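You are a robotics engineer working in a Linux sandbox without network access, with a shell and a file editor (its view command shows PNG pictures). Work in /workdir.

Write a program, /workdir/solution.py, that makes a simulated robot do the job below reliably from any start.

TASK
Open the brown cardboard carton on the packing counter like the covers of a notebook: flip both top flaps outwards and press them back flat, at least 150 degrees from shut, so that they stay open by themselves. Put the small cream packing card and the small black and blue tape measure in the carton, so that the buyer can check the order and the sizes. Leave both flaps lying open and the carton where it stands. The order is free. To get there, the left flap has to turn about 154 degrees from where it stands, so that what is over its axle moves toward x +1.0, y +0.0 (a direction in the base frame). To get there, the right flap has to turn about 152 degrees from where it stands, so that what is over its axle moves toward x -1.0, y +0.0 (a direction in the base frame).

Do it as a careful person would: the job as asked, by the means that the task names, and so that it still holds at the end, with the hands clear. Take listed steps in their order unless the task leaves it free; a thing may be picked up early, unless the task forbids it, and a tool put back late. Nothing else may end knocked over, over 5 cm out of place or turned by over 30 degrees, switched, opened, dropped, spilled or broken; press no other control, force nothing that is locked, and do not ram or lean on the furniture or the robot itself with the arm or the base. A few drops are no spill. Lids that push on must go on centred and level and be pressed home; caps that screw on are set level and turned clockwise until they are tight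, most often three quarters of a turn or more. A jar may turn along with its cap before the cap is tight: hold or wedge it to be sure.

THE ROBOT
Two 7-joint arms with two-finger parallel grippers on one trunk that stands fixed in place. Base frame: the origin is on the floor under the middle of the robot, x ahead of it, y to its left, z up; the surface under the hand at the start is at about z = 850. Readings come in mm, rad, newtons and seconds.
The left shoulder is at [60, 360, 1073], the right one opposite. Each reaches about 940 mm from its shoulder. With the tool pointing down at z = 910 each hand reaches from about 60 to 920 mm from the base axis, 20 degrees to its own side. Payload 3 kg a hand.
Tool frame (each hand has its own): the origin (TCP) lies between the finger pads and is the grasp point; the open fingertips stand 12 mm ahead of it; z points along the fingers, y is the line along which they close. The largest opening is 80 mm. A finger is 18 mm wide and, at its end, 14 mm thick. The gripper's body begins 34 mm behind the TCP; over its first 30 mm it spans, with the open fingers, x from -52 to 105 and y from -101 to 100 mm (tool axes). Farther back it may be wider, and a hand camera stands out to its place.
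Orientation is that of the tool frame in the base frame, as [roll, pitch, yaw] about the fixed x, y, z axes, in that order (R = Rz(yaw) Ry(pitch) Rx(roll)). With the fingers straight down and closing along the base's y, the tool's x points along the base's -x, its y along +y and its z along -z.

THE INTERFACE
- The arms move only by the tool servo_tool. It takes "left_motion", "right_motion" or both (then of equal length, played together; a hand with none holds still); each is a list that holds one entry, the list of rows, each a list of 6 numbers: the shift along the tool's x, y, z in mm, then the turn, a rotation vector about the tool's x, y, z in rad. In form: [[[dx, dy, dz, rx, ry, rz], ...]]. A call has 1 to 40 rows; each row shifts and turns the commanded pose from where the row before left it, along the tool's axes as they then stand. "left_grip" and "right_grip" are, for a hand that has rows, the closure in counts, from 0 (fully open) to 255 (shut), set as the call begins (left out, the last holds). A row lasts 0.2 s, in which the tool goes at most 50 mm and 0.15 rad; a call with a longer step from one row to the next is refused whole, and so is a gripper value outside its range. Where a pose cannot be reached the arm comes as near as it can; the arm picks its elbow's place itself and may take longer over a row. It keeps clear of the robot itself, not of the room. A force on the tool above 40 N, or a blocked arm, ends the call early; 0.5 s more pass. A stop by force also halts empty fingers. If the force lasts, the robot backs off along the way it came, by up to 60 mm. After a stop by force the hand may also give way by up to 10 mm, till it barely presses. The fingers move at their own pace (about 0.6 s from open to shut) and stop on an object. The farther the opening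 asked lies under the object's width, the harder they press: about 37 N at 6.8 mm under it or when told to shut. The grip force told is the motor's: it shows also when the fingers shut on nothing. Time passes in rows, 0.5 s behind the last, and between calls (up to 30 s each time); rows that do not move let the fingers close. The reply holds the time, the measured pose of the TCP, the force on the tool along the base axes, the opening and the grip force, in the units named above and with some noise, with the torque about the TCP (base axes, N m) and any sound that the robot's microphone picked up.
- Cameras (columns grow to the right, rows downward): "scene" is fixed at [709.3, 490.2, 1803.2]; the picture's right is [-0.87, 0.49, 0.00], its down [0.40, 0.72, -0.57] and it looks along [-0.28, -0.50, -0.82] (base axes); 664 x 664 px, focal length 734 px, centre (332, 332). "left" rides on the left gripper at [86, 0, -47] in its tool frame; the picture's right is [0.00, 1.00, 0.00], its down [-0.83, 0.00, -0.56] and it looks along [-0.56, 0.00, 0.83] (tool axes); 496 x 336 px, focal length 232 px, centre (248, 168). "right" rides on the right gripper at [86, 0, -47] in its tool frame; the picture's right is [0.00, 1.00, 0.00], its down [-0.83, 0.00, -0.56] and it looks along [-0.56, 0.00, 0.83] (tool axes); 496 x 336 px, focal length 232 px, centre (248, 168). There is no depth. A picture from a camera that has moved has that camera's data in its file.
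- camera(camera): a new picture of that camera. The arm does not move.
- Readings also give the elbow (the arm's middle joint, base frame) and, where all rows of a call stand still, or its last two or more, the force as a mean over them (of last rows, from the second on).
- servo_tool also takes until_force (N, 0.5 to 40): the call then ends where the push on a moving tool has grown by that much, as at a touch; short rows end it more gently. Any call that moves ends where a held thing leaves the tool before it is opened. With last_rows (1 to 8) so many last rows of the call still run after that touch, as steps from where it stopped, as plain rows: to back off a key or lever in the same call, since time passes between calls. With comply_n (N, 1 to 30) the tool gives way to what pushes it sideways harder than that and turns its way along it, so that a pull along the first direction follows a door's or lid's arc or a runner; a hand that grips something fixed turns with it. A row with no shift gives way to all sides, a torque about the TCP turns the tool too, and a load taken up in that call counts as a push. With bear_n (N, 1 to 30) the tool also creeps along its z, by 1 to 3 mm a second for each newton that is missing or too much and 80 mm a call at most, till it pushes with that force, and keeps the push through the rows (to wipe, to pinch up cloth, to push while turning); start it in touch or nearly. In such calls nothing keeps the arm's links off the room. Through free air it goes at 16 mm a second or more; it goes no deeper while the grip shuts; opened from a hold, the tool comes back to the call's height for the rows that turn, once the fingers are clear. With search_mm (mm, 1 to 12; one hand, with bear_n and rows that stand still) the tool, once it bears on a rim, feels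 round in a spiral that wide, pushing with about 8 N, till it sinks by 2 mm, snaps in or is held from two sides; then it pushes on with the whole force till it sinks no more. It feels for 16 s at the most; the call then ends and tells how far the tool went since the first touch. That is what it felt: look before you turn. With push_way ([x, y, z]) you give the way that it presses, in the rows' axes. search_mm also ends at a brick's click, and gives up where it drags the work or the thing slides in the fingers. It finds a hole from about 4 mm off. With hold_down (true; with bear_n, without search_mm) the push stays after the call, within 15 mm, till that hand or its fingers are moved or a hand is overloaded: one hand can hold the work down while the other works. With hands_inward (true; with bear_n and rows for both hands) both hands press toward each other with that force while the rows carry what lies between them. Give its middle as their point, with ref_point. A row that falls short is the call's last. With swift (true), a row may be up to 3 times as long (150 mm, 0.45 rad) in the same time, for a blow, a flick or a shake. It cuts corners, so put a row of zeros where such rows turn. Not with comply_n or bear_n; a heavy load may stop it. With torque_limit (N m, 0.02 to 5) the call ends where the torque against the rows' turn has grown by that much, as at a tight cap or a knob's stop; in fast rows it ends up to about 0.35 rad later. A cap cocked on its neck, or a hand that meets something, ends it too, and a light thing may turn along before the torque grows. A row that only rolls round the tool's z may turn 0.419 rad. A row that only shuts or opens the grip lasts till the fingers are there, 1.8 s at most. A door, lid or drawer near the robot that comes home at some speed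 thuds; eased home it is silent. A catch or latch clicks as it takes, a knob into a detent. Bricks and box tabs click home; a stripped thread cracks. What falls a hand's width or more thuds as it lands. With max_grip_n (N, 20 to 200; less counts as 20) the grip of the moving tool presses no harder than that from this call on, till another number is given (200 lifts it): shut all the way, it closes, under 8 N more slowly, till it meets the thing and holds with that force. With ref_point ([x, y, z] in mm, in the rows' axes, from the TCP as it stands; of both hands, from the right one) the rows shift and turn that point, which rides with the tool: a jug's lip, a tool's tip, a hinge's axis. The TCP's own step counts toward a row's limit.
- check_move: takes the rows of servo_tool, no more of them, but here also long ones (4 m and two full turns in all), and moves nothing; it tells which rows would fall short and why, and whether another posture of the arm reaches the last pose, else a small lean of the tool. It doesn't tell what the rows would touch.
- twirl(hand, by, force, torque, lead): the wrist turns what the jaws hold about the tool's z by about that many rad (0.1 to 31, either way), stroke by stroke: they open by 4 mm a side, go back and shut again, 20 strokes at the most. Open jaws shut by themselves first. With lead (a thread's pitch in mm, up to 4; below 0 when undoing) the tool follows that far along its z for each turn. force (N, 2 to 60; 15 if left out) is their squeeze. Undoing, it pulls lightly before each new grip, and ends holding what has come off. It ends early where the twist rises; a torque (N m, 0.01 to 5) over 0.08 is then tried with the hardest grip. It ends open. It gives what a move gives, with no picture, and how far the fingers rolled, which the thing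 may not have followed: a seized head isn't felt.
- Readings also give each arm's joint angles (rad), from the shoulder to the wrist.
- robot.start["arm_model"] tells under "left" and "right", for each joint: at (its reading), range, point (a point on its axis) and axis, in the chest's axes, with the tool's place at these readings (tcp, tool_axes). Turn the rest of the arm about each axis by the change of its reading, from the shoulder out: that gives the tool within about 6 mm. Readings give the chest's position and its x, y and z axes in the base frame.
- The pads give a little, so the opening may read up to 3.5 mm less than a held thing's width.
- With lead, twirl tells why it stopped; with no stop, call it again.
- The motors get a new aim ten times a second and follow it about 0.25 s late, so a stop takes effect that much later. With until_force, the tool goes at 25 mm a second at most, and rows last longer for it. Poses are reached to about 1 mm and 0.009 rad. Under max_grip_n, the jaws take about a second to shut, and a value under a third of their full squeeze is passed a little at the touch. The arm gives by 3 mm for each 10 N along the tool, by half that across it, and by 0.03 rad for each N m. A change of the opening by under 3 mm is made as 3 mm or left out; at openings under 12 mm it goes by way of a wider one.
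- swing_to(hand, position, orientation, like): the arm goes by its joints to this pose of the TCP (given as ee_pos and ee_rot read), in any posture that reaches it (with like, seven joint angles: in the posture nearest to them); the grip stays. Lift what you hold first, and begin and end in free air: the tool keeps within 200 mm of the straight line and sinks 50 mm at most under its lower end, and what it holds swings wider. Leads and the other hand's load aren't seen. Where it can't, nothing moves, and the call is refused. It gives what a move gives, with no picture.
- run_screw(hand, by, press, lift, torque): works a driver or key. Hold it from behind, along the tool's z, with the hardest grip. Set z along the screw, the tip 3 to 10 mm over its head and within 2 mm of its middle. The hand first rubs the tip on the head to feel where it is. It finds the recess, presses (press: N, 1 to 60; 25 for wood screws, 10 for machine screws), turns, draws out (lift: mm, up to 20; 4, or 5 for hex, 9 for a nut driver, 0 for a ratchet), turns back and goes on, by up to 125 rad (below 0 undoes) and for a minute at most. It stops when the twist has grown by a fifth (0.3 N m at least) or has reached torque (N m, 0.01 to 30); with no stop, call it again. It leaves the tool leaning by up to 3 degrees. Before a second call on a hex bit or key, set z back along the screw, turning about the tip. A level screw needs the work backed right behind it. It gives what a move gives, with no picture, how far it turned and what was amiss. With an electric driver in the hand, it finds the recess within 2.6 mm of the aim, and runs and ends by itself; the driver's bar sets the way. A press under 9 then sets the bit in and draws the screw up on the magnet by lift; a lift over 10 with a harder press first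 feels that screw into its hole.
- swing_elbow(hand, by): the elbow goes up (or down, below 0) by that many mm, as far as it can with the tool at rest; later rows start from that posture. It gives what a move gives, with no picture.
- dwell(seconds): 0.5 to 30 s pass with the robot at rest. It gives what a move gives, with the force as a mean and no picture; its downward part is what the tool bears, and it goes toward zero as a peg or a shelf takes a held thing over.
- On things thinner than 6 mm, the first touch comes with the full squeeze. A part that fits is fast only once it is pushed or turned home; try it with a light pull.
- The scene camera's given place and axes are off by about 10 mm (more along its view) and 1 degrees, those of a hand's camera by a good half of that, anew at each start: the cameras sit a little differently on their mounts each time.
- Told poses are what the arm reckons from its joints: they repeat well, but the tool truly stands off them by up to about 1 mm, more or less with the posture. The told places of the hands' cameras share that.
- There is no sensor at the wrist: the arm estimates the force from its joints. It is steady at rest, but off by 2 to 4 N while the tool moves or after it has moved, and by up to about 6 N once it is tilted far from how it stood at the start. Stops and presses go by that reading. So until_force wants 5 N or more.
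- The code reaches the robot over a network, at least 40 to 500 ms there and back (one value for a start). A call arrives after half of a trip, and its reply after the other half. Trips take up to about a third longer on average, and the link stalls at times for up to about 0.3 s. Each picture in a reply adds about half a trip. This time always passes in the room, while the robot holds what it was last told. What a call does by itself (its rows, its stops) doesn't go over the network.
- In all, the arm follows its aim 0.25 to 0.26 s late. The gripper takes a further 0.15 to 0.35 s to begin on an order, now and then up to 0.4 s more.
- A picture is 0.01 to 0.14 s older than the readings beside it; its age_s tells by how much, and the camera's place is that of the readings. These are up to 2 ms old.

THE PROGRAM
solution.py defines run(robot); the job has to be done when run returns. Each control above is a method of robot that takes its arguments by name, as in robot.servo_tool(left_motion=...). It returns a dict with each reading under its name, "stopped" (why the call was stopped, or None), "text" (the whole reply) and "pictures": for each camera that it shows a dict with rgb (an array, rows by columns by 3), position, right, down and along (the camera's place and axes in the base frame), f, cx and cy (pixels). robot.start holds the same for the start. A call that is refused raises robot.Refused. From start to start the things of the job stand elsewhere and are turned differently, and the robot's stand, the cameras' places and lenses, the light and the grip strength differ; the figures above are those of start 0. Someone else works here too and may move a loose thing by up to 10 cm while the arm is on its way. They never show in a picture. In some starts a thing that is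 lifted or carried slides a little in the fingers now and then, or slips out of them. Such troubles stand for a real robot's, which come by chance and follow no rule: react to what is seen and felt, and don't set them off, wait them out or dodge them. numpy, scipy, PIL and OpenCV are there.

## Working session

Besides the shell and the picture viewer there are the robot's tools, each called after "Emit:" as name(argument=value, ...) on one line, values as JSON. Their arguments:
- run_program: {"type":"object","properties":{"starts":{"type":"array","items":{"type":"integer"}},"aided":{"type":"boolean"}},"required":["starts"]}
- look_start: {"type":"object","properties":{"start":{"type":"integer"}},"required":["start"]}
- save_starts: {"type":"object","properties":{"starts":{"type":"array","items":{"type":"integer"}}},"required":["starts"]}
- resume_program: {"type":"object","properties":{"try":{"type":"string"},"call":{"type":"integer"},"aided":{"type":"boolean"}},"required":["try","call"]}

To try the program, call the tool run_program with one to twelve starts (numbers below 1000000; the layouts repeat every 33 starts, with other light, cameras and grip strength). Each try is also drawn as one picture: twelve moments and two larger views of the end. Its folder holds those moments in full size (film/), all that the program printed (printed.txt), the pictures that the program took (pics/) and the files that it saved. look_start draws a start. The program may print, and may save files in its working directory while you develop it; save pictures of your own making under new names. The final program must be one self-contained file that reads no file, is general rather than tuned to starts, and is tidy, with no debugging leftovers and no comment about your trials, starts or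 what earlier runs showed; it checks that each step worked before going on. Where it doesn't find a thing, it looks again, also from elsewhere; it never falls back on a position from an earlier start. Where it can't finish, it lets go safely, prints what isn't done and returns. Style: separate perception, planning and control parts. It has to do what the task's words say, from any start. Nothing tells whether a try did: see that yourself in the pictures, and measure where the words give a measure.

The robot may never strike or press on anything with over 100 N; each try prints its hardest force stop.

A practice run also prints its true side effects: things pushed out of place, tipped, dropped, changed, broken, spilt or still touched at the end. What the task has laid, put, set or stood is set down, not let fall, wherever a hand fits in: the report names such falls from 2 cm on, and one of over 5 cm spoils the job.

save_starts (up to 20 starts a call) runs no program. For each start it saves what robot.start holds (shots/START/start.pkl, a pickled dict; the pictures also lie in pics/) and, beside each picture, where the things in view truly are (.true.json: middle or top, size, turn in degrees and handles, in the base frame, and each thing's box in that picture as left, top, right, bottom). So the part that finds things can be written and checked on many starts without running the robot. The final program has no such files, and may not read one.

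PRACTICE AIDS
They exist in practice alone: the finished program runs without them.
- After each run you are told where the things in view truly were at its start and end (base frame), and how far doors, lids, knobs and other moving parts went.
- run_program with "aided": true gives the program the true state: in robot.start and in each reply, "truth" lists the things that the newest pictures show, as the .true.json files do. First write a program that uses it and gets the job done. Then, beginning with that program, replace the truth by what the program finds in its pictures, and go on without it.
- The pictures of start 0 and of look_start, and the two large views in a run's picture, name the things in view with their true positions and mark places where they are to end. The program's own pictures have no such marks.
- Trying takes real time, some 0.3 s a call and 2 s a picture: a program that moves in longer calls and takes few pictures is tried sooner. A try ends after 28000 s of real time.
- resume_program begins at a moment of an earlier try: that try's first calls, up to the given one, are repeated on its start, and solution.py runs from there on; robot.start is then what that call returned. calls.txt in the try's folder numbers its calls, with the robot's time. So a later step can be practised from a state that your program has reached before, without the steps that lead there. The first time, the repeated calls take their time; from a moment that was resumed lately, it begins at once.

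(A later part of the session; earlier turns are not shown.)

```bash
cd /workdir; wc -l dev/src/*.py; cat dev/mk.sh; cat dev/src/00_head.py; cat dev/src/40_job.py
```

```text
  269 dev/src/00_head.py
  150 dev/src/10_view.py
  254 dev/src/11_things.py
   93 dev/src/12_room.py
  381 dev/src/20_plan.py
  108 dev/src/30_control.py
  295 dev/src/40_job.py
 1550 total
cd /workdir; cat dev/src/*.py > solution.py; [ "$1" = clean ] || cat dev/debug.py >> solution.py; python3 -c "import ast;ast.parse(open('solution.py').read())"; wc -l solution.py
"""Open the carton and put the tape measure and the packing card in it.

The order of work is: the flap away from the tape measure, the tape measure, the other flap (which
might have covered it), the card. A flap is hooked with the shut fingers and swung over. The card is
slid part way over the counter's edge, scooped up by its faces and let down on the lower finger.

Units are mm, rad and N, in the robot's base frame unless said otherwise.
"""
import copy
import itertools
from collections import Counter
from contextlib import contextmanager
from dataclasses import dataclass, replace
from functools import partial
from typing import NamedTuple

import cv2
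import numpy as np
from scipy import ndimage
from scipy.optimize import least_squares
from scipy.spatial import cKDTree
from scipy.spatial.transform import Rotation

deg = np.radians
AHEAD, LEFT, UP = np.eye(3)
HANDS = ("left", "right")

# The counter and the things of the job.
TOP = 850.0
HANDLE_DEPTH, HANDLE_TOP = 40.0, TOP - 48   # the cupboard handles below the counter's edge
HALF_WIDTH, HALF_LENGTH = 118.5, 185.0      # the carton, across and along its hinges
RIM, HINGE, SHIRTS = TOP + 89, TOP + 91, TOP + 79
SHIRTS_HALF_WIDTH, SHIRTS_HALF_LENGTH = 108.0, 138.0
FLAP_WIDTH, FLAP_HALF_LENGTH, BOARD = 114.0, 183.0, 3.0
FLAP_FLAT = deg(166)                        # where a flap is left
FLAP_OPEN = deg(157)                        # the 150 degrees asked for, and a margin for measuring
CARD_LENGTH, CARD_WIDTH = 127.0, 76.0
TAPE_LENGTH, TAPE_THICKNESS, TAPE_HEIGHT = 72.0, 32.0, 67.0

# The hand, in its tool frame.
SHUT, WIDE = 0.0, 80.0
TIP, FINGER_HALF_WIDTH = 12.0, 9.0
CAMERA_PLACE = np.array([86.0, 0.0, -47.0])
CAMERA_PITCH = deg(34.3)
CAMERA_AXES = np.array([[0.0, -np.cos(CAMERA_PITCH), -np.sin(CAMERA_PITCH)],
                        [1.0, 0.0, 0.0],
                        [0.0, -np.sin(CAMERA_PITCH), np.cos(CAMERA_PITCH)]])
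PADS = (np.array([9.0, 0.0, -2.6]) - CAMERA_PLACE) @ CAMERA_AXES    # their middle as the camera sees it, in its axes


class Setback(Exception):
    """A step did not work out; the job takes stock and goes on from what it then sees."""


class Lost(Setback):
    """The fingers hold nothing."""


# ======================================================================================
# Geometry
# ======================================================================================

def unit(vector):
    return vector / np.linalg.norm(vector, axis=-1, keepdims=True)


def heading(yaw):
    return np.array([np.cos(yaw), np.sin(yaw), 0.0])


def folded(yaw):
    """The same line's direction, within a quarter turn of 0."""
    return (yaw + np.pi / 2) % np.pi - np.pi / 2


def yaw_between(a, b):
    """The turn about the upright from one direction to another, seen from above."""
    return np.arctan2(np.cross(a, b)[2], a[:2] @ b[:2])


def turn(rotation_vector):
    return Rotation.from_rotvec(rotation_vector).as_matrix()


def frame(z, x):
    """The axes whose z is given and whose x is as near to the given one as it can be."""
    z = unit(z)
    x = unit(x - z * (x @ z))
    return np.column_stack([x, np.cross(z, x), z])


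def at_height(point, z):
    return np.array([point[0], point[1], z])


def rectangle(middle, half_a, half_b):
    return np.array([middle + i * half_a + j * half_b for i, j in ((-1, -1), (1, -1), (1, 1), (-1, 1))])


def patch(corners, pitch=10.0):
    """A grid of points on a parallelogram."""
    side_a, side_b = corners[1] - corners[0], corners[3] - corners[0]
    a, b = (np.linspace(0, 1, int(np.linalg.norm(side) / pitch) + 2) for side in (side_a, side_b))
    return (corners[0] + a[:, None, None] * side_a + b[None, :, None] * side_b).reshape(-1, 3)


class Pose(NamedTuple):
    position: np.ndarray
    axes: np.ndarray

    def shifted(self, shift):
        return Pose(self.position + shift, self.axes)

    def carried(self, thing, goal):
        """This pose, moved along with a thing that goes to its goal."""
        rotation = turn((goal.yaw - thing.yaw) * UP)
        return Pose(goal.middle + rotation @ (self.position - thing.middle), rotation @ self.axes)

    def local(self, points):
        return (points - self.position) @ self.axes

    def turn_to(self, other):
        """The rotation vector, in this pose's axes, that leads to the other's axes."""
        return Rotation.from_matrix(self.axes.T @ other.axes).as_rotvec()

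    def distance(self, other):
        """A measure in mm of both shift and turn."""
        return np.linalg.norm(other.position - self.position) + 100 * np.linalg.norm(self.turn_to(other))


def in_steps(path, step, angle):
    """The poses that divide a path into steps no longer than these, without its first."""
    poses = []
    for a, b in zip(path, path[1:]):
        shift, twist = b.position - a.position, a.turn_to(b)
        count = int(max(np.linalg.norm(shift) / step, np.linalg.norm(twist) / angle)) + 1
        poses += [Pose(a.position + shift * part, a.axes @ turn(twist * part))
                  for part in np.arange(1, count + 1) / count]
    return poses


@dataclass(frozen=True)
class Carton:
    """Flap `side` (+1 or -1) has its hinge at side * HALF_WIDTH along `across`."""
    x: float
    y: float
    yaw: float
    plus_angle: float
    minus_angle: float

    @property
    def middle(self):
        return self.point(0, 0, TOP)

    @property
    def across(self):
        return heading(self.yaw)

    @property
    def along(self):
        return heading(self.yaw + np.pi / 2)

    def point(self, across, along, z):
        return np.array([self.x, self.y, z]) + across * self.across + along * self.along

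    def local(self, points):
        """Coordinates across and along, from the middle."""
        return (points - self.middle) @ np.column_stack([self.across, self.along])

    def angle(self, side):
        return self.plus_angle if side > 0 else self.minus_angle

    def with_angle(self, side, angle):
        return replace(self, **{"plus_angle" if side > 0 else "minus_angle": angle})

    def flap(self, side):
        half = FLAP_WIDTH / 2 * (UP * np.sin(self.angle(side)) - side * self.across * np.cos(self.angle(side)))
        return rectangle(self.point(side * HALF_WIDTH, 0, HINGE) + half, half, FLAP_HALF_LENGTH * self.along)

    def holds(self, thing):
        """Whether a thing lies within the walls, and not on a flap."""
        across, along = self.local(thing.middle)
        return abs(across) < HALF_WIDTH and abs(along) < HALF_LENGTH and self.angle(across) > deg(60)

    def outline(self, z):
        return rectangle(self.point(0, 0, z), HALF_WIDTH * self.across, HALF_LENGTH * self.along)

    def hulls(self):
        return [np.concatenate([self.outline(TOP), self.outline(HINGE)]), self.flap(1), self.flap(-1)]

    def may_hide(self, point, eye):
        """False if both lie beyond the same end or side of the carton."""
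        extent, both = self.local(np.concatenate(self.hulls())), self.local(np.array([point, eye]))
        return not np.any((both > extent.max(0)).all(0) | (both < extent.min(0)).all(0))

    def points(self):
        foot, rim = self.outline(TOP), self.outline(RIM)
        faces = [np.array([foot[i - 1], foot[i], rim[i], rim[i - 1]]) for i in range(4)]
        faces += [self.flap(side) + BOARD / 2 * UP for side in (-1, 1)]
        return np.concatenate([patch(face, 12.0) for face in faces])


@dataclass(frozen=True)
class Card:
    """It lies flat at height `level`; `yaw` is the direction of its short sides."""
    x: float
    y: float
    yaw: float
    level: float

    @property
    def middle(self):
        return np.array([self.x, self.y, self.level + 0.5])

    def hull(self):
        return rectangle(self.middle, CARD_WIDTH / 2 * heading(self.yaw), CARD_LENGTH / 2 * heading(self.yaw + np.pi / 2))

    def gaps(self, points):
        """How far the points are from the card's outline, seen from above; below 0 within it."""
        local = (points - self.middle) @ np.column_stack([heading(self.yaw), heading(self.yaw + np.pi / 2)])
        return np.max(np.abs(local) - np.array([CARD_WIDTH, CARD_LENGTH]) / 2, axis=1)


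@dataclass(frozen=True)
class Tape:
    """The D-shaped case stands on its flat base or lies on a side; `yaw` is the direction of its length."""
    x: float
    y: float
    yaw: float
    level: float
    upright: bool

    @property
    def middle(self):
        return np.array([self.x, self.y, self.level + (TAPE_HEIGHT if self.upright else TAPE_THICKNESS) / 2])

    def hull(self):
        circle = np.array([heading(angle) for angle in np.arange(16) * np.pi / 8])
        case = np.concatenate([circle[:9], [(-1, -1, 0), (1, -1, 0)]]) * [TAPE_LENGTH / 2 - 1, TAPE_HEIGHT / 2, 0]
        half = np.concatenate([case + (TAPE_THICKNESS / 2 - 1) * UP, 24 * circle[::2] + (TAPE_THICKNESS / 2 + 1.5) * UP])
        sideways = heading(self.yaw + np.pi / 2)
        axes = np.array([heading(self.yaw), *((UP, sideways) if self.upright else (sideways, UP))])
        return self.middle + np.concatenate([half, half * [1, 1, -1]]) @ axes


@dataclass
class Scene:
    """What is known of the room."""
    edge: float
    wall: float
    carton: Carton
    shoulders: dict
    unseen: set                     # the things whose place is None or a guess, till they are seen again
    clutter: np.ndarray = None      # points in the other things that stand on the counter
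    marks: np.ndarray = None        # points where the counter is not bare
    card: Card = None
    tape: Tape = None

    def known(self, name):
        return None if name in self.unseen else getattr(self, name)

    def guess(self, name, thing):
        setattr(self, name, thing)
        self.unseen.add(name)

    def packed(self, name):
        return name not in self.unseen and self.carton.holds(getattr(self, name))


# ======================================================================================
# The job
# ======================================================================================

TRIES = 4           # of a step, before the other steps get their turn; it gets as many again after them
SEARCHES = 12       # rounds of pictures, in all, for things that have got out of sight
SAME_PLACE = 9.0    # mm


class Job:
    def __init__(self, robot):
        self.arms, self.scene, self.tries = Arms(robot), None, Counter()
        self.doubted = []           # places where a look from close by has missed a thing
        self.tape_set_down = False

    def do(self):
        self.survey()
        while steps := [step for step in self.steps_left() if self.tries[step[0]] < 2 * TRIES]:
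            name, action = min(steps, key=lambda step: self.tries[step[0]] // TRIES)
            self.tries[name] += 1
            try:
                action()
            except Setback as setback:
                print(f"{name}: {setback}")
            self.stand_back()
            self.take_stock()
            if "carton" in self.scene.unseen:
                raise Setback("the carton is not in sight")

    def steps_left(self):
        """What is still to do, in the order to do it: names and actions."""
        scene, carton = self.scene, self.scene.carton
        tape_out = not (scene.packed("tape") and self.tape_set_down)
        sides = [side for side in (1, -1) if carton.angle(side) < FLAP_OPEN]
        first = [side for side in sides if carton.angle(side) > deg(30)]
        if sides and not first:
            first = list(flaps_before_tape(scene, sides)) if tape_out and scene.known("tape") else sides[:1]
        steps = [(f"open the {'far' if side > 0 else 'near'} flap", partial(self.open_flap, side))
                 for side in first + [side for side in sides if side not in first]]
        if tape_out:
            steps.insert(len(first), ("put the tape measure in", self.put_tape))
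        if not scene.packed("card"):
            steps.append(("put the card in", self.put_card))
        return steps

    # ---- Looking

    def views_from(self, stations):
        views = []
        for goals in stations:
            self.arms.move_both(goals)
            views += [self.arms.look(hand) for hand in goals]
        return views

    def survey(self):
        views = [self.arms.view(hand, self.arms.state) for hand in HANDS] + self.views_from([first_poses()])
        for number in range(3):
            patches = brown_patches(views)
            middle = np.mean([self.arms.pose(hand).position for hand in HANDS], axis=0) + 150 * AHEAD
            views = views[:4] + self.views_from(survey_poses(*(patches[0] if patches else middle)[:2], number))
            self.arms.lenses = calibrate(views)
            counter, carton = find_counter(views), find_carton(views)
            if counter and carton:
                scene = self.scene = Scene(*counter, carton, self.arms.shoulders, {"tape", "card"})
                self.recognise(views, ("tape", "card"))
                self.search()
                scene.clutter = columns_under(foreign(find_clutter(views, *counter), scene))
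                scene.marks = foreign(find_marks([view.without(carton.hulls()) for view in views], *counter), scene)
                return
        raise Setback("the carton and the counter were not found")

    def recognise(self, views, names):
        for name in names:
            if thing := FINDERS[name](views, self.scene, getattr(self.scene, name)):
                setattr(self.scene, name, thing)
                self.scene.unseen.discard(name)

    def search(self):
        """Look from other places, as long as a thing is unseen."""
        scene = self.scene
        for _ in range(3):
            if scene.unseen and self.tries["search"] < SEARCHES:
                self.tries["search"] += 1
                names, number = [name for name in FINDERS if name in scene.unseen], self.tries["search"] % 3
                guesses = [thing.middle for name in names if (thing := getattr(scene, name))]
                stations = [spot_pose(guess, scene.carton.y, number) for guess in guesses]
                self.recognise(self.views_from(stations + survey_poses(scene.carton.x, scene.carton.y, number)), names)

    def take_stock(self):
        self.scene.unseen.add("carton")
        self.recognise([self.arms.look(hand) for hand in HANDS], FINDERS)
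        self.search()

    def see(self, hand, name, tolerance=np.inf):
        """What this hand's camera shows of a thing, which has to be within a tolerance of its known place.

        From close by it may be hidden. So where it is missed, but then seen again from afar, that holds.
        """
        known = getattr(self.scene, name)
        seen = FINDERS[name]([self.arms.look(hand)], self.scene, known)
        if seen and np.linalg.norm(seen.middle - known.middle) < tolerance:
            return seen
        if any(np.linalg.norm(place - known.middle) < SAME_PLACE for place in self.doubted):
            return known
        self.doubted.append(known.middle)
        self.scene.unseen.add(name)
        raise Setback(f"the {name} is not where it was")

    # ---- Getting about

    def choose(self, plans, load=None):
        """The best of these plans that the arm can follow, and the way to its start."""
        arms = self.arms
        for plan in ranked(self.scene, plans, {hand: arms.pose(hand) for hand in HANDS})[:30]:
            opening = plan.opening if load is None else arms.opening(plan.hand)
            for route in routes(self.scene, arms.pose(plan.hand), plan.start, opening, load):
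                if arms.can_follow(plan.hand, route + plan.path[1:]):
                    return plan, route
        raise Setback("there is no room for the hand, or no arm reaches")

    def approach(self, name, plans):
        """Go to the start of the best plan and look from there, till what is seen leaves the plan as it is."""
        if name in self.scene.unseen:
            raise Setback(f"the {name} is not in sight")
        plan, route = self.choose(plans())
        for _ in range(4):
            hand = plan.hand
            self.arms.move(hand, route, opening=plan.opening)
            setattr(self.scene, name, self.see(hand, name))
            plan, route = self.choose(plan for plan in plans() if plan.hand == hand)
            if self.arms.pose(hand).distance(plan.start) < 25:
                break
        self.arms.move(hand, route, SLOW, plan.opening)
        return plan

    def carry(self, plans, load):
        """Take a load to just above the best of these places that the arm does get to; gives that plan."""
        plans = list(plans)
        for _ in range(3):
            place, route = self.choose(plans, load)
            try:
                self.arms.move(place.hand, route, 30.0)
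                self.arms.move(place.hand, [place.legs[1][0].shifted(20 * UP)], SLOW)
                return place
            except Lost:
                raise
            except Setback as setback:
                print(f"carry: {setback}")
                plans = [plan for plan in plans if plan.start.distance(place.start) > 60]
        raise Setback("no place in the carton was reached")

    def stand_back(self):
        """Take both hands up and aside, to where they watch the carton."""
        arms = self.arms
        for hand, goal in watch_poses(self.scene.carton.x, self.scene.carton.y).items():
            for _ in range(3):
                if arms.pose(hand).distance(goal) < 40:
                    break
                try:
                    if arms.pose(hand).position[2] < 1000:
                        self.back_out(hand)
                    ways = routes(self.scene, arms.pose(hand), goal, arms.opening(hand))
                    route = next((way for way in ways if arms.can_follow(hand, way)), None)
                    if route:
                        arms.move(hand, route)
                    else:
                        arms.move(hand, [arms.pose(hand).shifted(max(0, 1200 - arms.pose(hand).position[2]) * UP)])
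                        arms.swing(hand, goal)
                except Setback as setback:
                    print(f"stand back: {setback}")
            if arms.opening(hand) > 5:
                arms.grip(hand, SHUT)

    def back_out(self, hand):
        pose = self.arms.pose(hand)
        clear = pose.shifted(-20 * pose.axes[:, 2])
        self.arms.move(hand, [clear, clear.shifted(60 * UP)], SLOW)

    @contextmanager
    def gripping(self, pick):
        """Shut the fingers; if what follows goes wrong, set their load down where it was taken from."""
        arms, hand, origin = self.arms, pick.hand, self.arms.pose(pick.hand)
        try:
            arms.grip(hand, SHUT)
            yield
        except Lost:
            raise
        except Setback:
            if arms.pose(hand).distance(origin) > 6:
                above = origin.shifted(60 * UP)
                arms.move(hand, next(routes(self.scene, arms.pose(hand), above, WIDE), [above]))
                arms.move(hand, [origin.shifted(20 * UP)], SLOW)
                arms.set_down(hand, origin)
            arms.grip(hand, pick.opening)
            raise

    # ---- The steps

    def open_flap(self, side):
        plan = self.approach("carton", partial(flap_plans, self.scene, side))
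        _, near, dip, hook, swing, flat, away = plan.legs
        arms, hand = self.arms, plan.hand
        arms.move(hand, near)
        arms.move(hand, dip, GENTLE, until_force=GUARD)
        arms.move(hand, hook, GENTLE)
        arms.move(hand, swing, 18.0)
        arms.move(hand, flat, GENTLE)
        self.scene.guess("carton", self.scene.carton.with_angle(side, FLAP_FLAT))
        arms.move(hand, away)

    def put_tape(self):
        scene, arms = self.scene, self.arms
        if max(scene.carton.angle(-1), scene.carton.angle(1)) < deg(120):
            raise Setback("the carton is shut")
        pick = self.approach("tape", partial(tape_picks, scene))
        hand, tape, grasp = pick.hand, scene.tape, pick.legs[1][0]
        arms.move(hand, [grasp], SLOW, until_force=GUARD)
        self.see(hand, "tape", SAME_PLACE)
        scene.guess("tape", tape)
        with self.gripping(pick):
            self.check_tape(hand)
            arms.move(hand, [grasp.shifted(12 * UP), pick.start], SLOW)
            place = self.carry(tape_places(scene, pick, tape), grasp.local(tape.hull()))
            self.check_tape(hand)
            scene.guess("tape", place.goal)
            arms.set_down(hand, place.legs[1][0])
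            self.check_tape(hand)
        arms.grip(hand, pick.opening)
        self.tape_set_down = True
        arms.move(hand, place.legs[2], SLOW)

    def check_tape(self, hand):
        if self.arms.opening(hand) < TAPE_THICKNESS - 10:
            raise Lost("the tape measure is not in the fingers")

    def put_card(self):
        scene, arms = self.scene, self.arms
        if min(scene.carton.angle(-1), scene.carton.angle(1)) < deg(120):
            raise Setback("the carton is not open")
        pick = self.slide_card()
        hand, (card, skew) = pick.hand, pick.goal
        _, under, lift, away = pick.legs
        scene.guess("card", card)
        arms.move(hand, under, 8.0, until_force=GUARD)
        arms.move(hand, lift, GENTLE)
        with self.gripping(pick):
            arms.move(hand, away[:1], SLOW)
            if find_card([arms.look(hand)], scene, card):
                raise Lost("the card still lies on the counter")
            arms.move(hand, away[1:], 25.0)
            place = self.carry(card_places(scene, hand, skew), held_card(skew))
        scene.guess("card", place.goal)
        _, (down,), out, leave = place.legs
        arms.feel(hand, [down.shifted(-5 * UP)], 1.0, until_force=5)
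        arms.move(hand, [arms.pose(hand).shifted(6 * UP)], 2.0)     # a card that bears on the shirts would spring away
        arms.grip(hand, WIDE)
        arms.move(hand, out, GENTLE)
        arms.move(hand, leave)

    def slide_card(self):
        """Slide the card till it overhangs the counter's edge; gives the plan to scoop it up, begun."""
        scene, arms = self.scene, self.arms
        if not scene.known("card"):
            raise Setback("the card is not in sight")
        station, _ = self.choose(card_stations(scene))
        hand, goal = station.hand, station.goal[0]
        for _ in range(8):
            card = scene.card
            if -3 < card.x - goal.x < 4 and abs(card.y - goal.y) < 10 and abs(card.yaw) < deg(5):
                pick, route = self.choose(card_scoops(scene, card, [hand]))
                arms.move(hand, route, opening=WIDE)
                self.see(hand, "card", SAME_PLACE)
                return pick
            stroke = self.approach("card", partial(card_strokes, scene, goal, hand))
            _, (touch,), slide, away = stroke.legs
            arms.move(hand, [touch.shifted(15 * UP)], 25.0)
            arms.move(hand, [touch], GENTLE)
            self.see(hand, "card", SAME_PLACE)
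            scene.guess("card", stroke.goal)
            arms.drag(hand, touch, slide, 7.0)
            arms.move(hand, [slide[-1].shifted(6 * UP)] + away, 25.0)
            self.recognise([arms.look(hand)], ["card"])
            if not scene.known("card"):
                break
        raise Setback("the card did not come to the edge")


def run(robot):
    job = Job(robot)
    try:
        job.do()
    except Setback as setback:
        print(f"Stopped: {setback}")
    left = [name for name, _ in job.steps_left()] if job.scene else ["all of the job"]
    print("Not done: " + ", ".join(left) if left else "Done.")
```

```bash
cd /workdir; cat dev/src/20_plan.py
```

```text
# ======================================================================================
# Planning
# ======================================================================================

WRIST_REACH = (205.0, 715.0)    # how near to its shoulder, and how far from it, an arm takes its wrist
WRIST_BEHIND, WRIST_ASIDE = 210.0, 88.0     # of the TCP and of the tool's axis
HOOK_LEAN, SWING_LEAN = deg(20), deg(45)    # of the fingers, as they hook a flap and as they swing it
OVERHANG = 31.0                 # of the card, over the counter's edge
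SCOOP_SKEWS = deg([30, 40, 46, 50, -30, -40, -46])
SCOOP_TILT, LAY_TILT = deg(35), deg(60)
SCOOP_DEPTH, HELD_DEPTH = 12.0, 8.0     # of the TCP beyond the card's edge: aimed at, and once it is gripped
SCOOP_OFFSET = 26.0             # of the TCP from the card's middle, toward the wrist


class Plan(NamedTuple):
    """Legs of poses for one hand. The first leg is the one pose where it waits, clear of everything."""
    hand: str
    legs: list
    opening: float
    cost: float
    room: float
    goal: object = None

    @property
    def start(self):
        return self.legs[0][0]

    @property
    def path(self):
        return [pose for leg in self.legs for pose in leg]


def leaning(way, lean):
    """Tool axes with the camera toward `way` and the fingers pointing down and, by `lean`, that way too."""
    return frame(way * np.sin(lean) - UP * np.cos(lean), way)


def tool_pose(point, axes, tool_point):
    """The pose that puts this point of the tool at that point of the room."""
    return Pose(point - axes @ np.array(tool_point, float), axes)


def camera_pose(position, target, yaw):
    """The pose from which the hand's camera looks at a spot of the counter, the picture's top toward `yaw`."""
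    position = np.array(position, float)
    along = unit(at_height(target, TOP) - position)
    return tool_pose(position, frame(along, np.cross(-heading(yaw), along)) @ CAMERA_AXES.T, CAMERA_PLACE)


def watch_poses(x, y):
    """Where the hands wait, out of each other's way, and see a carton that stands at x, y."""
    return {hand: camera_pose((min(x - 130, 480), y + side * 370, 1340), (x + 30, y + side * 60), deg(180 - side * 55))
            for hand, side in zip(HANDS, (1, -1))}


def first_poses():
    return {"left": camera_pose((400, 170, 1340), (600, 140), np.pi),
            "right": camera_pose((400, -360, 1330), (560, -290), np.pi)}


def survey_poses(x, y, number):
    """Pairs of poses that show the whole counter round a carton at x, y; each number gives other ones."""
    shift = number * np.array([-20.0, 45.0 * (-1) ** number, -10.0])
    table = (((530, 110, 120, 150, 155), (530, -430, 40, -370, 210)),
             ((540, 380, 120, 260, 205), (540, -150, 110, -170, 165)),
             ((380, 330, 60, 260, 175), (380, -170, 60, -120, 195)))
    return [{hand: camera_pose(np.array([place_x, y + place_y, 1325]) + shift, (x + aim_x, y + aim_y), deg(yaw))
             for hand, (place_x, place_y, aim_x, aim_y, yaw) in zip(HANDS, row)} for row in table] + [watch_poses(x, y)]


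def spot_pose(spot, middle_y, number):
    """A pose for the hand on its side that shows a spot amid the picture; each number gives another one."""
    place = np.array([np.clip(spot[0], 400, 520), spot[1], 1290]) + 80 * heading(number * deg(120))
    return {"left" if spot[1] > middle_y else "right": camera_pose(place, spot, np.pi)}


def hand_boxes(opening):
    """The hand as boxes in its tool frame, each as its low and its high corner: the body, and the fingers."""
    body = [((-20, -100, -100), (20, 100, -34)), ((-32, -60, -110), (32, 60, -65)),
            ((-54, -17, -89), (-20, 17, -53)), ((20, -10, -90), (76, 10, -62)), ((76, -15, -85), (113, 15, -45)),
            ((-78, 12, -168), (-12, 78, -102)), ((-45, -45, -160), (45, 45, -100)), ((-55, -55, -310), (55, 55, -160))]
    finger = np.array([((-9, 0, -6), (9, 15, TIP)), ((-9, 3, -14), (9, 21, -6)), ((-11, 8, -34), (11, 26, -14))])
    finger = finger + [0, opening / 2, 0]
    return np.array(body, float), np.concatenate([finger, np.sort(finger * [1, -1, 1], axis=1)])


def obstacles(scene, carton=True, tape=True):
    parts = [scene.clutter]
    if carton:
        parts.append(scene.carton.points())
    if tape and scene.known("tape"):
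        parts.append(scene.tape.hull())
    return np.concatenate(parts)


def clearance(scene, points, path, opening, load=None):
    """The least distance along a path, up to 40 mm, of the hand and its load from the points and the furniture."""
    body, fingers = hand_boxes(opening)
    boxes = np.concatenate([body, fingers] + ([[(load.min(0), load.max(0))]] if load is not None else []))
    corners = np.concatenate([list(itertools.product(*box.T)) for box in body])
    least = 40.0
    for pose in path[:1] + in_steps(path, 25.0, 0.2):
        local = pose.local(points)
        local = local[np.all((local > boxes[:, 0].min(0) - least) & (local < boxes[:, 1].max(0) + least), axis=1)]
        gaps = np.maximum(boxes[:, :1] - local, local - boxes[:, 1:])
        distances = np.linalg.norm(np.maximum(gaps, 0), axis=2) + np.minimum(gaps.max(2), 0)
        x, _, z = (pose.position + corners @ pose.axes.T).T
        counter = np.maximum(scene.edge - x, z - TOP)
        handles = np.maximum(scene.edge - HANDLE_DEPTH - x, z - HANDLE_TOP)
        least = min(distances.min(initial=least), counter.min(), handles.min(), scene.wall - x.max())
        if least < 0:
            break
    return least


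def arch(start, goal, least_height, long_way):
    """The way from one pose to another that crosses at this height at least, turning the short or the long way."""
    begin, end = (at_height(pose.position, max(pose.position[2], least_height)) for pose in (start, goal))
    twist = start.turn_to(goal)
    roll = -np.sign(twist[2]) * 2 * np.pi * long_way * UP
    return [Pose(begin + part * (end - begin), start.axes @ turn(part * twist) @ turn(part * roll))
            for part in np.linspace(0, 1, 5)] + [goal]


def routes(scene, start, goal, opening, load=None):
    """The lowest ways to a pose that clear whatever lies between."""
    if start.distance(goal) < 40:
        yield [goal]
        return
    points = obstacles(scene)
    needed = min(25.0, *(clearance(scene, points, [pose], opening, load) - 2 for pose in (start, goal)))
    for long_way in (False, True):
        for rise in (0, 40, 90, 150, 220, 300):
            route = arch(start, goal, min(start.position[2], goal.position[2]) + rise, long_way)
            if clearance(scene, points, [start] + route, opening, load) >= needed:
                yield route
                break


def wrist_distance(pose, shoulder):
    x, y, z = pose.local(shoulder)
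    return np.hypot(z + WRIST_BEHIND, np.hypot(x, y) - WRIST_ASIDE)


def twist_from_rest(pose, shoulder):
    """About how far the last joint stands from the middle of its range, for a tool that points down."""
    return abs(yaw_between(turn(np.pi / 4 * UP) @ (pose.position - shoulder), -pose.axes[:, 0]))


def price(scene, plan):
    """A plan's own cost, raised for an arm near the end of its reach and for little room."""
    if plan.room <= 0:
        return np.inf
    reach = [wrist_distance(pose, scene.shoulders[plan.hand]) for pose in plan.path]
    beyond = max(WRIST_REACH[0] - min(reach), max(reach) - WRIST_REACH[1])
    strain = 1.5 * max(0, beyond + 40) + 20 * max(0, beyond)
    return plan.cost + strain + 3 * max(0, 20 - plan.room) + 30 * max(0, 6 - plan.room)


def best_price(scene, plans):
    return min([3000.0] + [price(scene, plan) for plan in plans])


def ranked(scene, plans, hands_at):
    """The plans that leave room for the hand, the most promising first."""
    return sorted((plan for plan in plans if plan.room > 0),
                  key=lambda plan: price(scene, plan) + 0.05 * hands_at[plan.hand].distance(plan.start))


def flap_legs(carton, side, offset):
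    """Wait above a flap's free edge, dip beside it, hook under it, swing it over, press it flat, and leave.

    The poses are those of the shut fingertips' leading edge, out from the hinge and up. Once the flap
    is hooked, that edge keeps to the flap's own circle till the flap is steep enough to slide on it.
    """
    way, angle = side * carton.across, max(carton.angle(side), deg(1))

    def pose(out, up, lean):
        point = carton.point(side * HALF_WIDTH, offset, HINGE + up) + out * way
        return tool_pose(point, leaning(way, lean), (FINGER_HALF_WIDTH, 0, TIP))

    def polar(radius, bearing):
        return np.array([-radius * np.cos(bearing), radius * np.sin(bearing)])

    if angle < deg(30):
        out, underside = polar(FLAP_WIDTH, angle) - [0, BOARD / 2]
        heel = 2 * FINGER_HALF_WIDTH * np.sin(HOOK_LEAN)
        beside_flap = carton.angle(-side) < deg(30)
        up = max(underside - 8, BOARD / 2 + heel) if beside_flap else SHIRTS - HINGE + heel
        dip, hook = (out - 9, up), (out + (underside - up) * np.tan(HOOK_LEAN) + 3, up)
    else:
        dip, hook = polar(FLAP_WIDTH + 8, angle - deg(20)), polar(80, angle - deg(20))
    radius, first = np.hypot(*hook), np.arctan2(hook[1], -hook[0])
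    turned = np.array([part for part in (3, 6, 10, 15, 20, 26, *range(35, 170, 12)) if first + deg(part) < deg(153)])
    radii = np.minimum(radius, np.interp(turned, (0, 10, 25, 45, 90), (radius, radius - 0.5, radius - 4, radius - 12, 80)))
    leans = np.interp(turned, (0, 30), (HOOK_LEAN, SWING_LEAN))
    swing = [pose(*polar(r, first + deg(part)), lean) for r, part, lean in zip(radii, turned, leans)]
    down, flat = pose(*dip, HOOK_LEAN), pose(75, 29, SWING_LEAN)
    return [[pose(dip[0], dip[1] + 125, deg(30))], [down.shifted(35 * UP)], [down], [pose(*hook, HOOK_LEAN)],
            swing, [flat], [flat.shifted(90 * UP)]]


def flap_plans(scene, side):
    points = obstacles(scene, carton=False)
    for offset in (0, -35, 35, -70, 70, -105, 105):
        legs = flap_legs(scene.carton, side, offset)
        room = clearance(scene, points, [pose for leg in legs for pose in leg], SHUT)
        for hand in HANDS:
            yield Plan(hand, legs, SHUT, 0.3 * abs(offset) + 30 * twist_from_rest(legs[0][0], scene.shoulders[hand]), room)


def tape_grasps(scene):
    """Wait above the tape measure, and come down with the fingers on both sides of it."""
    tape, points = scene.tape, obstacles(scene, tape=False)
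    if tape.upright:
        grips = [(0, TAPE_THICKNESS, height, 2.0 * (height - 46)) for height in (46, 52, 58, 63)] + [(1, TAPE_LENGTH, 41, 90)]
    else:
        grips = [(0, TAPE_HEIGHT, 17, 0), (1, TAPE_LENGTH, 17, 40)]
    for (quarter, width, height, cost), half, lean in itertools.product(grips, (0, 1), deg([0, 20, -20, 35, 50])):
        axes = leaning(heading(tape.yaw + quarter * np.pi / 2 + half * np.pi), lean)
        grasp, opening = Pose(at_height(tape.middle, tape.level + height), axes), min(WIDE, width + 22)
        legs = [[grasp.shifted(-75 * axes[:, 2])], [grasp]]
        room = clearance(scene, points, [legs[0][0], grasp], opening)
        for hand in HANDS:
            yield Plan(hand, legs, opening, cost + 60 * abs(lean) + 15 * twist_from_rest(grasp, scene.shoulders[hand]), room)


def tape_places(scene, pick, tape):
    """Stand the tape measure on the shirts in a corner of the carton, where it does not hinder what is left to do."""
    carton, points, grasp = scene.carton, obstacles(scene), pick.legs[1][0]
    for side, end in itertools.product((-1, 1), (-1, 1)):
        if carton.angle(side) < deg(120):
            continue
        plans = []
        for quarter in range(4):
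            depth = (TAPE_THICKNESS if tape.upright else TAPE_HEIGHT, TAPE_LENGTH)[quarter % 2]
            x, y, _ = carton.point(side * 56, end * (SHIRTS_HALF_LENGTH - 18 - depth / 2), 0)
            goal = replace(tape, x=x, y=y, yaw=carton.yaw + quarter * np.pi / 2, level=SHIRTS)
            down = grasp.carried(tape, goal)
            legs = [[down.shifted(45 * UP)], [down], [down.shifted(-70 * down.axes[:, 2])]]
            cost = 0.2 * grasp.distance(down) + 15 * twist_from_rest(down, scene.shoulders[pick.hand])
            room = clearance(scene, points, [legs[0][0], down], pick.opening)
            plans.append(Plan(pick.hand, legs, pick.opening, cost, room, goal))
        after = replace(scene, tape=plans[1].goal, unseen=set())
        extra = 200 * (scene.packed("card") and scene.card.gaps(after.tape.hull()).min() < 10)
        if carton.angle(-side) < FLAP_OPEN:
            extra += best_price(after, flap_plans(after, -side))
        yield from (plan._replace(cost=plan.cost + extra) for plan in plans)


def tape_picks(scene):
    """The grasps, each dearer by what it then costs its hand to put the tape measure in."""
    grasps, lifted = list(tape_grasps(scene)), replace(scene, unseen=scene.unseen | {"tape"})
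    for hand in HANDS:
        own = [grasp for grasp in grasps if grasp.hand == hand]
        extra = best_price(lifted, tape_places(lifted, min(own, key=partial(price, scene)), scene.tape))
        yield from (grasp._replace(cost=grasp.cost + extra) for grasp in own)


def flaps_before_tape(scene, sides):
    """Which of these flaps to open before the tape measure is taken, and in what order.

    An open flap may cover it on the counter; in the carton it may be in the way of opening the other.
    """
    def total(order):
        state, cost = scene, 0.0
        for side in order:
            cost += best_price(state, flap_plans(state, side))
            state = replace(state, carton=state.carton.with_angle(side, FLAP_FLAT))
            cost += max(0, 180 - np.linalg.norm((patch(state.carton.flap(side)) - scene.tape.middle)[:, :2], axis=1).min())
        return cost + best_price(state, tape_picks(state))

    return min((order for count in range(len(sides) // 2, 3) for order in itertools.permutations(sides, count)), key=total)


def card_track(scene, goal):
    """The places through which to slide the card to its goal, and the room that it has on that way."""
    card, points = scene.card, np.concatenate([obstacles(scene), scene.marks])
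    points = points[(points[:, 2] < TOP + 40) & (card.gaps(points) > 4) & (card.gaps(points) < 400)]

    def room(track):
        return min(replace(b, x=x, y=y).gaps(points).min(initial=30.0) for a, b in zip([card] + track, track)
                   for x, y in np.linspace((a.x, a.y), (b.x, b.y), 12)[1:])

    halfway = (card.x + goal.x) / 2
    tracks = [[goal], [replace(goal, x=card.x), goal], [replace(goal, x=halfway, y=card.y), goal]]
    return max(((track, room(track)) for track in tracks), key=lambda way: min(way[1], 12))


def card_strokes(scene, goal, hand):
    """Press on the card with both fingertips, and draw it toward its goal.

    It goes over the edge only if it lies square, under fingers that are wide apart on its far part.
    The other holds are for getting it out of a tight place.
    """
    card, points = scene.card, obstacles(scene)
    goal = replace(goal, yaw=card.yaw + np.clip(goal.yaw - card.yaw, -deg(45), deg(45)))
    near_edge = replace(goal, x=max(goal.x, scene.edge + 55))
    kinds = [(WIDE, goal if abs(card.yaw) < deg(12) else near_edge, [(24, 0, 0, 0), (10, 0, 0, 28)])]
    if np.linalg.norm(card.middle - near_edge.middle) > 30 and card.x > scene.edge + 45:
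        kinds.append((26.0, near_edge, [(0, aside, twist, 140 + 30 * abs(twist))
                                        for aside in (0, 30, -30) for twist in deg(np.arange(-135, 136, 45))]))
    for opening, end, holds in kinds:
        track, _ = card_track(scene, end)
        for (back, aside, twist, cost), lean in itertools.product(holds, deg([30, 15, 0, -15])):
            spot = card.middle + back * heading(card.yaw) + aside * heading(card.yaw + np.pi / 2) + 4 * UP
            touch = tool_pose(spot, leaning(-heading(card.yaw + twist), lean), (-np.sign(lean) * FINGER_HALF_WIDTH, 0, TIP))
            slide = [touch.carried(card, place) for place in track]
            legs = [[touch.shifted(100 * UP)], [touch], slide, [slide[-1].shifted(100 * UP)]]
            room = clearance(scene, points, [legs[0][0], touch] + slide, opening)
            yield Plan(hand, legs, opening, cost + 60 * abs(lean - deg(30)), room, end)


def card_grip(yaw, skew, tilt):
    """Tool axes for a card that slopes down by `tilt` toward `yaw`; also its directions down the slope and along it."""
    along = heading(yaw + np.pi / 2)
    slope = turn(tilt * along)
    axes = slope @ frame(heading(yaw + skew), heading(yaw + skew + np.sign(skew) * np.pi / 2))
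    return axes, slope @ heading(yaw), along


def card_scoops(scene, card, hands=HANDS):
    """Bring the lower finger under the card's overhang, lift it a little, and (once gripped) take it over the counter.

    The hand comes from the side where there is no room for it between the counter and the shoulder.
    """
    points, inward = obstacles(scene), heading(card.yaw)
    for skew, (rise, far) in itertools.product(SCOOP_SKEWS, ((90, 100), (150, 70))):
        axes, slope, along = card_grip(card.yaw, skew, SCOOP_TILT)
        aside = -np.sign(skew) * along
        rim = card.middle - CARD_WIDTH / 2 * inward + SCOOP_OFFSET * aside
        touch = Pose(rim + WIDE / 2 * np.cross(slope, along) + SCOOP_DEPTH * slope, axes)
        under, back = touch.shifted(-7 * UP), 15 * aside - 34 * inward
        legs = [[under.shifted(back + 70 * UP + 15 * aside)], [under.shifted(back), under], [touch.shifted(14 * UP)],
                [touch.shifted(z * UP + x * inward) for z, x in ((30, 6), (rise - 20, 30), (rise, far))]]
        room = min(clearance(scene, points, legs[0] + legs[1] + legs[2], WIDE),
                   clearance(scene, points, legs[2] + legs[3], SHUT, held_card(skew)))
        for hand in hands:
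            yield Plan(hand, legs, WIDE, 200 * (hand == "left") + 20 * (skew < 0) + 0.3 * rise, room, (card, skew))


def card_stations(scene):
    """Places along the counter's edge to which the card can be slid, and from which it can be scooped up."""
    for shift in np.arange(-216, 217, 18):
        goal = Card(scene.edge + CARD_WIDTH / 2 - OVERHANG, scene.card.y + shift, 0.0, TOP)
        _, room = card_track(scene, goal)
        for plan in card_scoops(scene, goal) if room > -15 else ():
            yield plan._replace(cost=plan.cost + 0.2 * abs(shift) + 3 * max(0, 15 - room) + 30 * max(0, 3 - room))


def held_card(skew):
    """Where the card's corners are in the tool frame, once it is scooped up."""
    axes, slope, along = card_grip(0.0, skew, 0.0)
    middle = (CARD_WIDTH / 2 - HELD_DEPTH) * slope + np.sign(skew) * SCOOP_OFFSET * along
    return rectangle(middle, CARD_WIDTH / 2 * slope, CARD_LENGTH / 2 * along) @ axes


def card_places(scene, hand, skew):
    """Stand the card's far edge on the shirts; once the fingers are open, let it down and draw them out.

    The wrist stays bent to the side to which it was bent for the scoop: a straight wrist runs into its stops.
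    """
    carton, points = scene.carton, obstacles(scene)
    for yaw, across, along in itertools.product(deg(np.arange(0, 360, 15)), (0, -25, 25), (0, -35, 35, -65, 65)):
        goal = Card(*carton.point(across, along, 0)[:2], carton.yaw + yaw, SHIRTS)
        margin = np.min([SHIRTS_HALF_WIDTH, SHIRTS_HALF_LENGTH] - np.abs(carton.local(goal.hull())))
        apart = np.linalg.norm((patch(goal.hull())[:, None] - scene.tape.hull())[..., :2], axis=2).min() if scene.tape else 40
        if margin < 10 or apart < 20:
            continue
        axes, slope, sideways = card_grip(goal.yaw, skew, LAY_TILT)
        foot = goal.middle + CARD_WIDTH / 2 * heading(goal.yaw) - np.sign(skew) * SCOOP_OFFSET * sideways
        down = Pose(foot - (CARD_WIDTH - HELD_DEPTH) * slope, axes)
        low = down.shifted(-11 * UP - 5 * heading(goal.yaw))
        out = low.shifted(-24 * heading(goal.yaw))
        legs = [[down.shifted(70 * UP)], [down], [low, out], [out.shifted(110 * UP)]]
        room = clearance(scene, points, [legs[0][0], down, low, out, legs[3][0]], WIDE)
        bend = np.sign(skew) * yaw_between(down.position - scene.shoulders[hand], axes[:, 2])
        cost = 60 * abs(bend - deg(50)) + 300 * max(0, deg(30) - bend) + 2 * max(0, 30 - margin) + 2 * max(0, 40 - apart)
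        yield Plan(hand, legs, WIDE, cost, room, replace(goal, yaw=folded(goal.yaw)))
```

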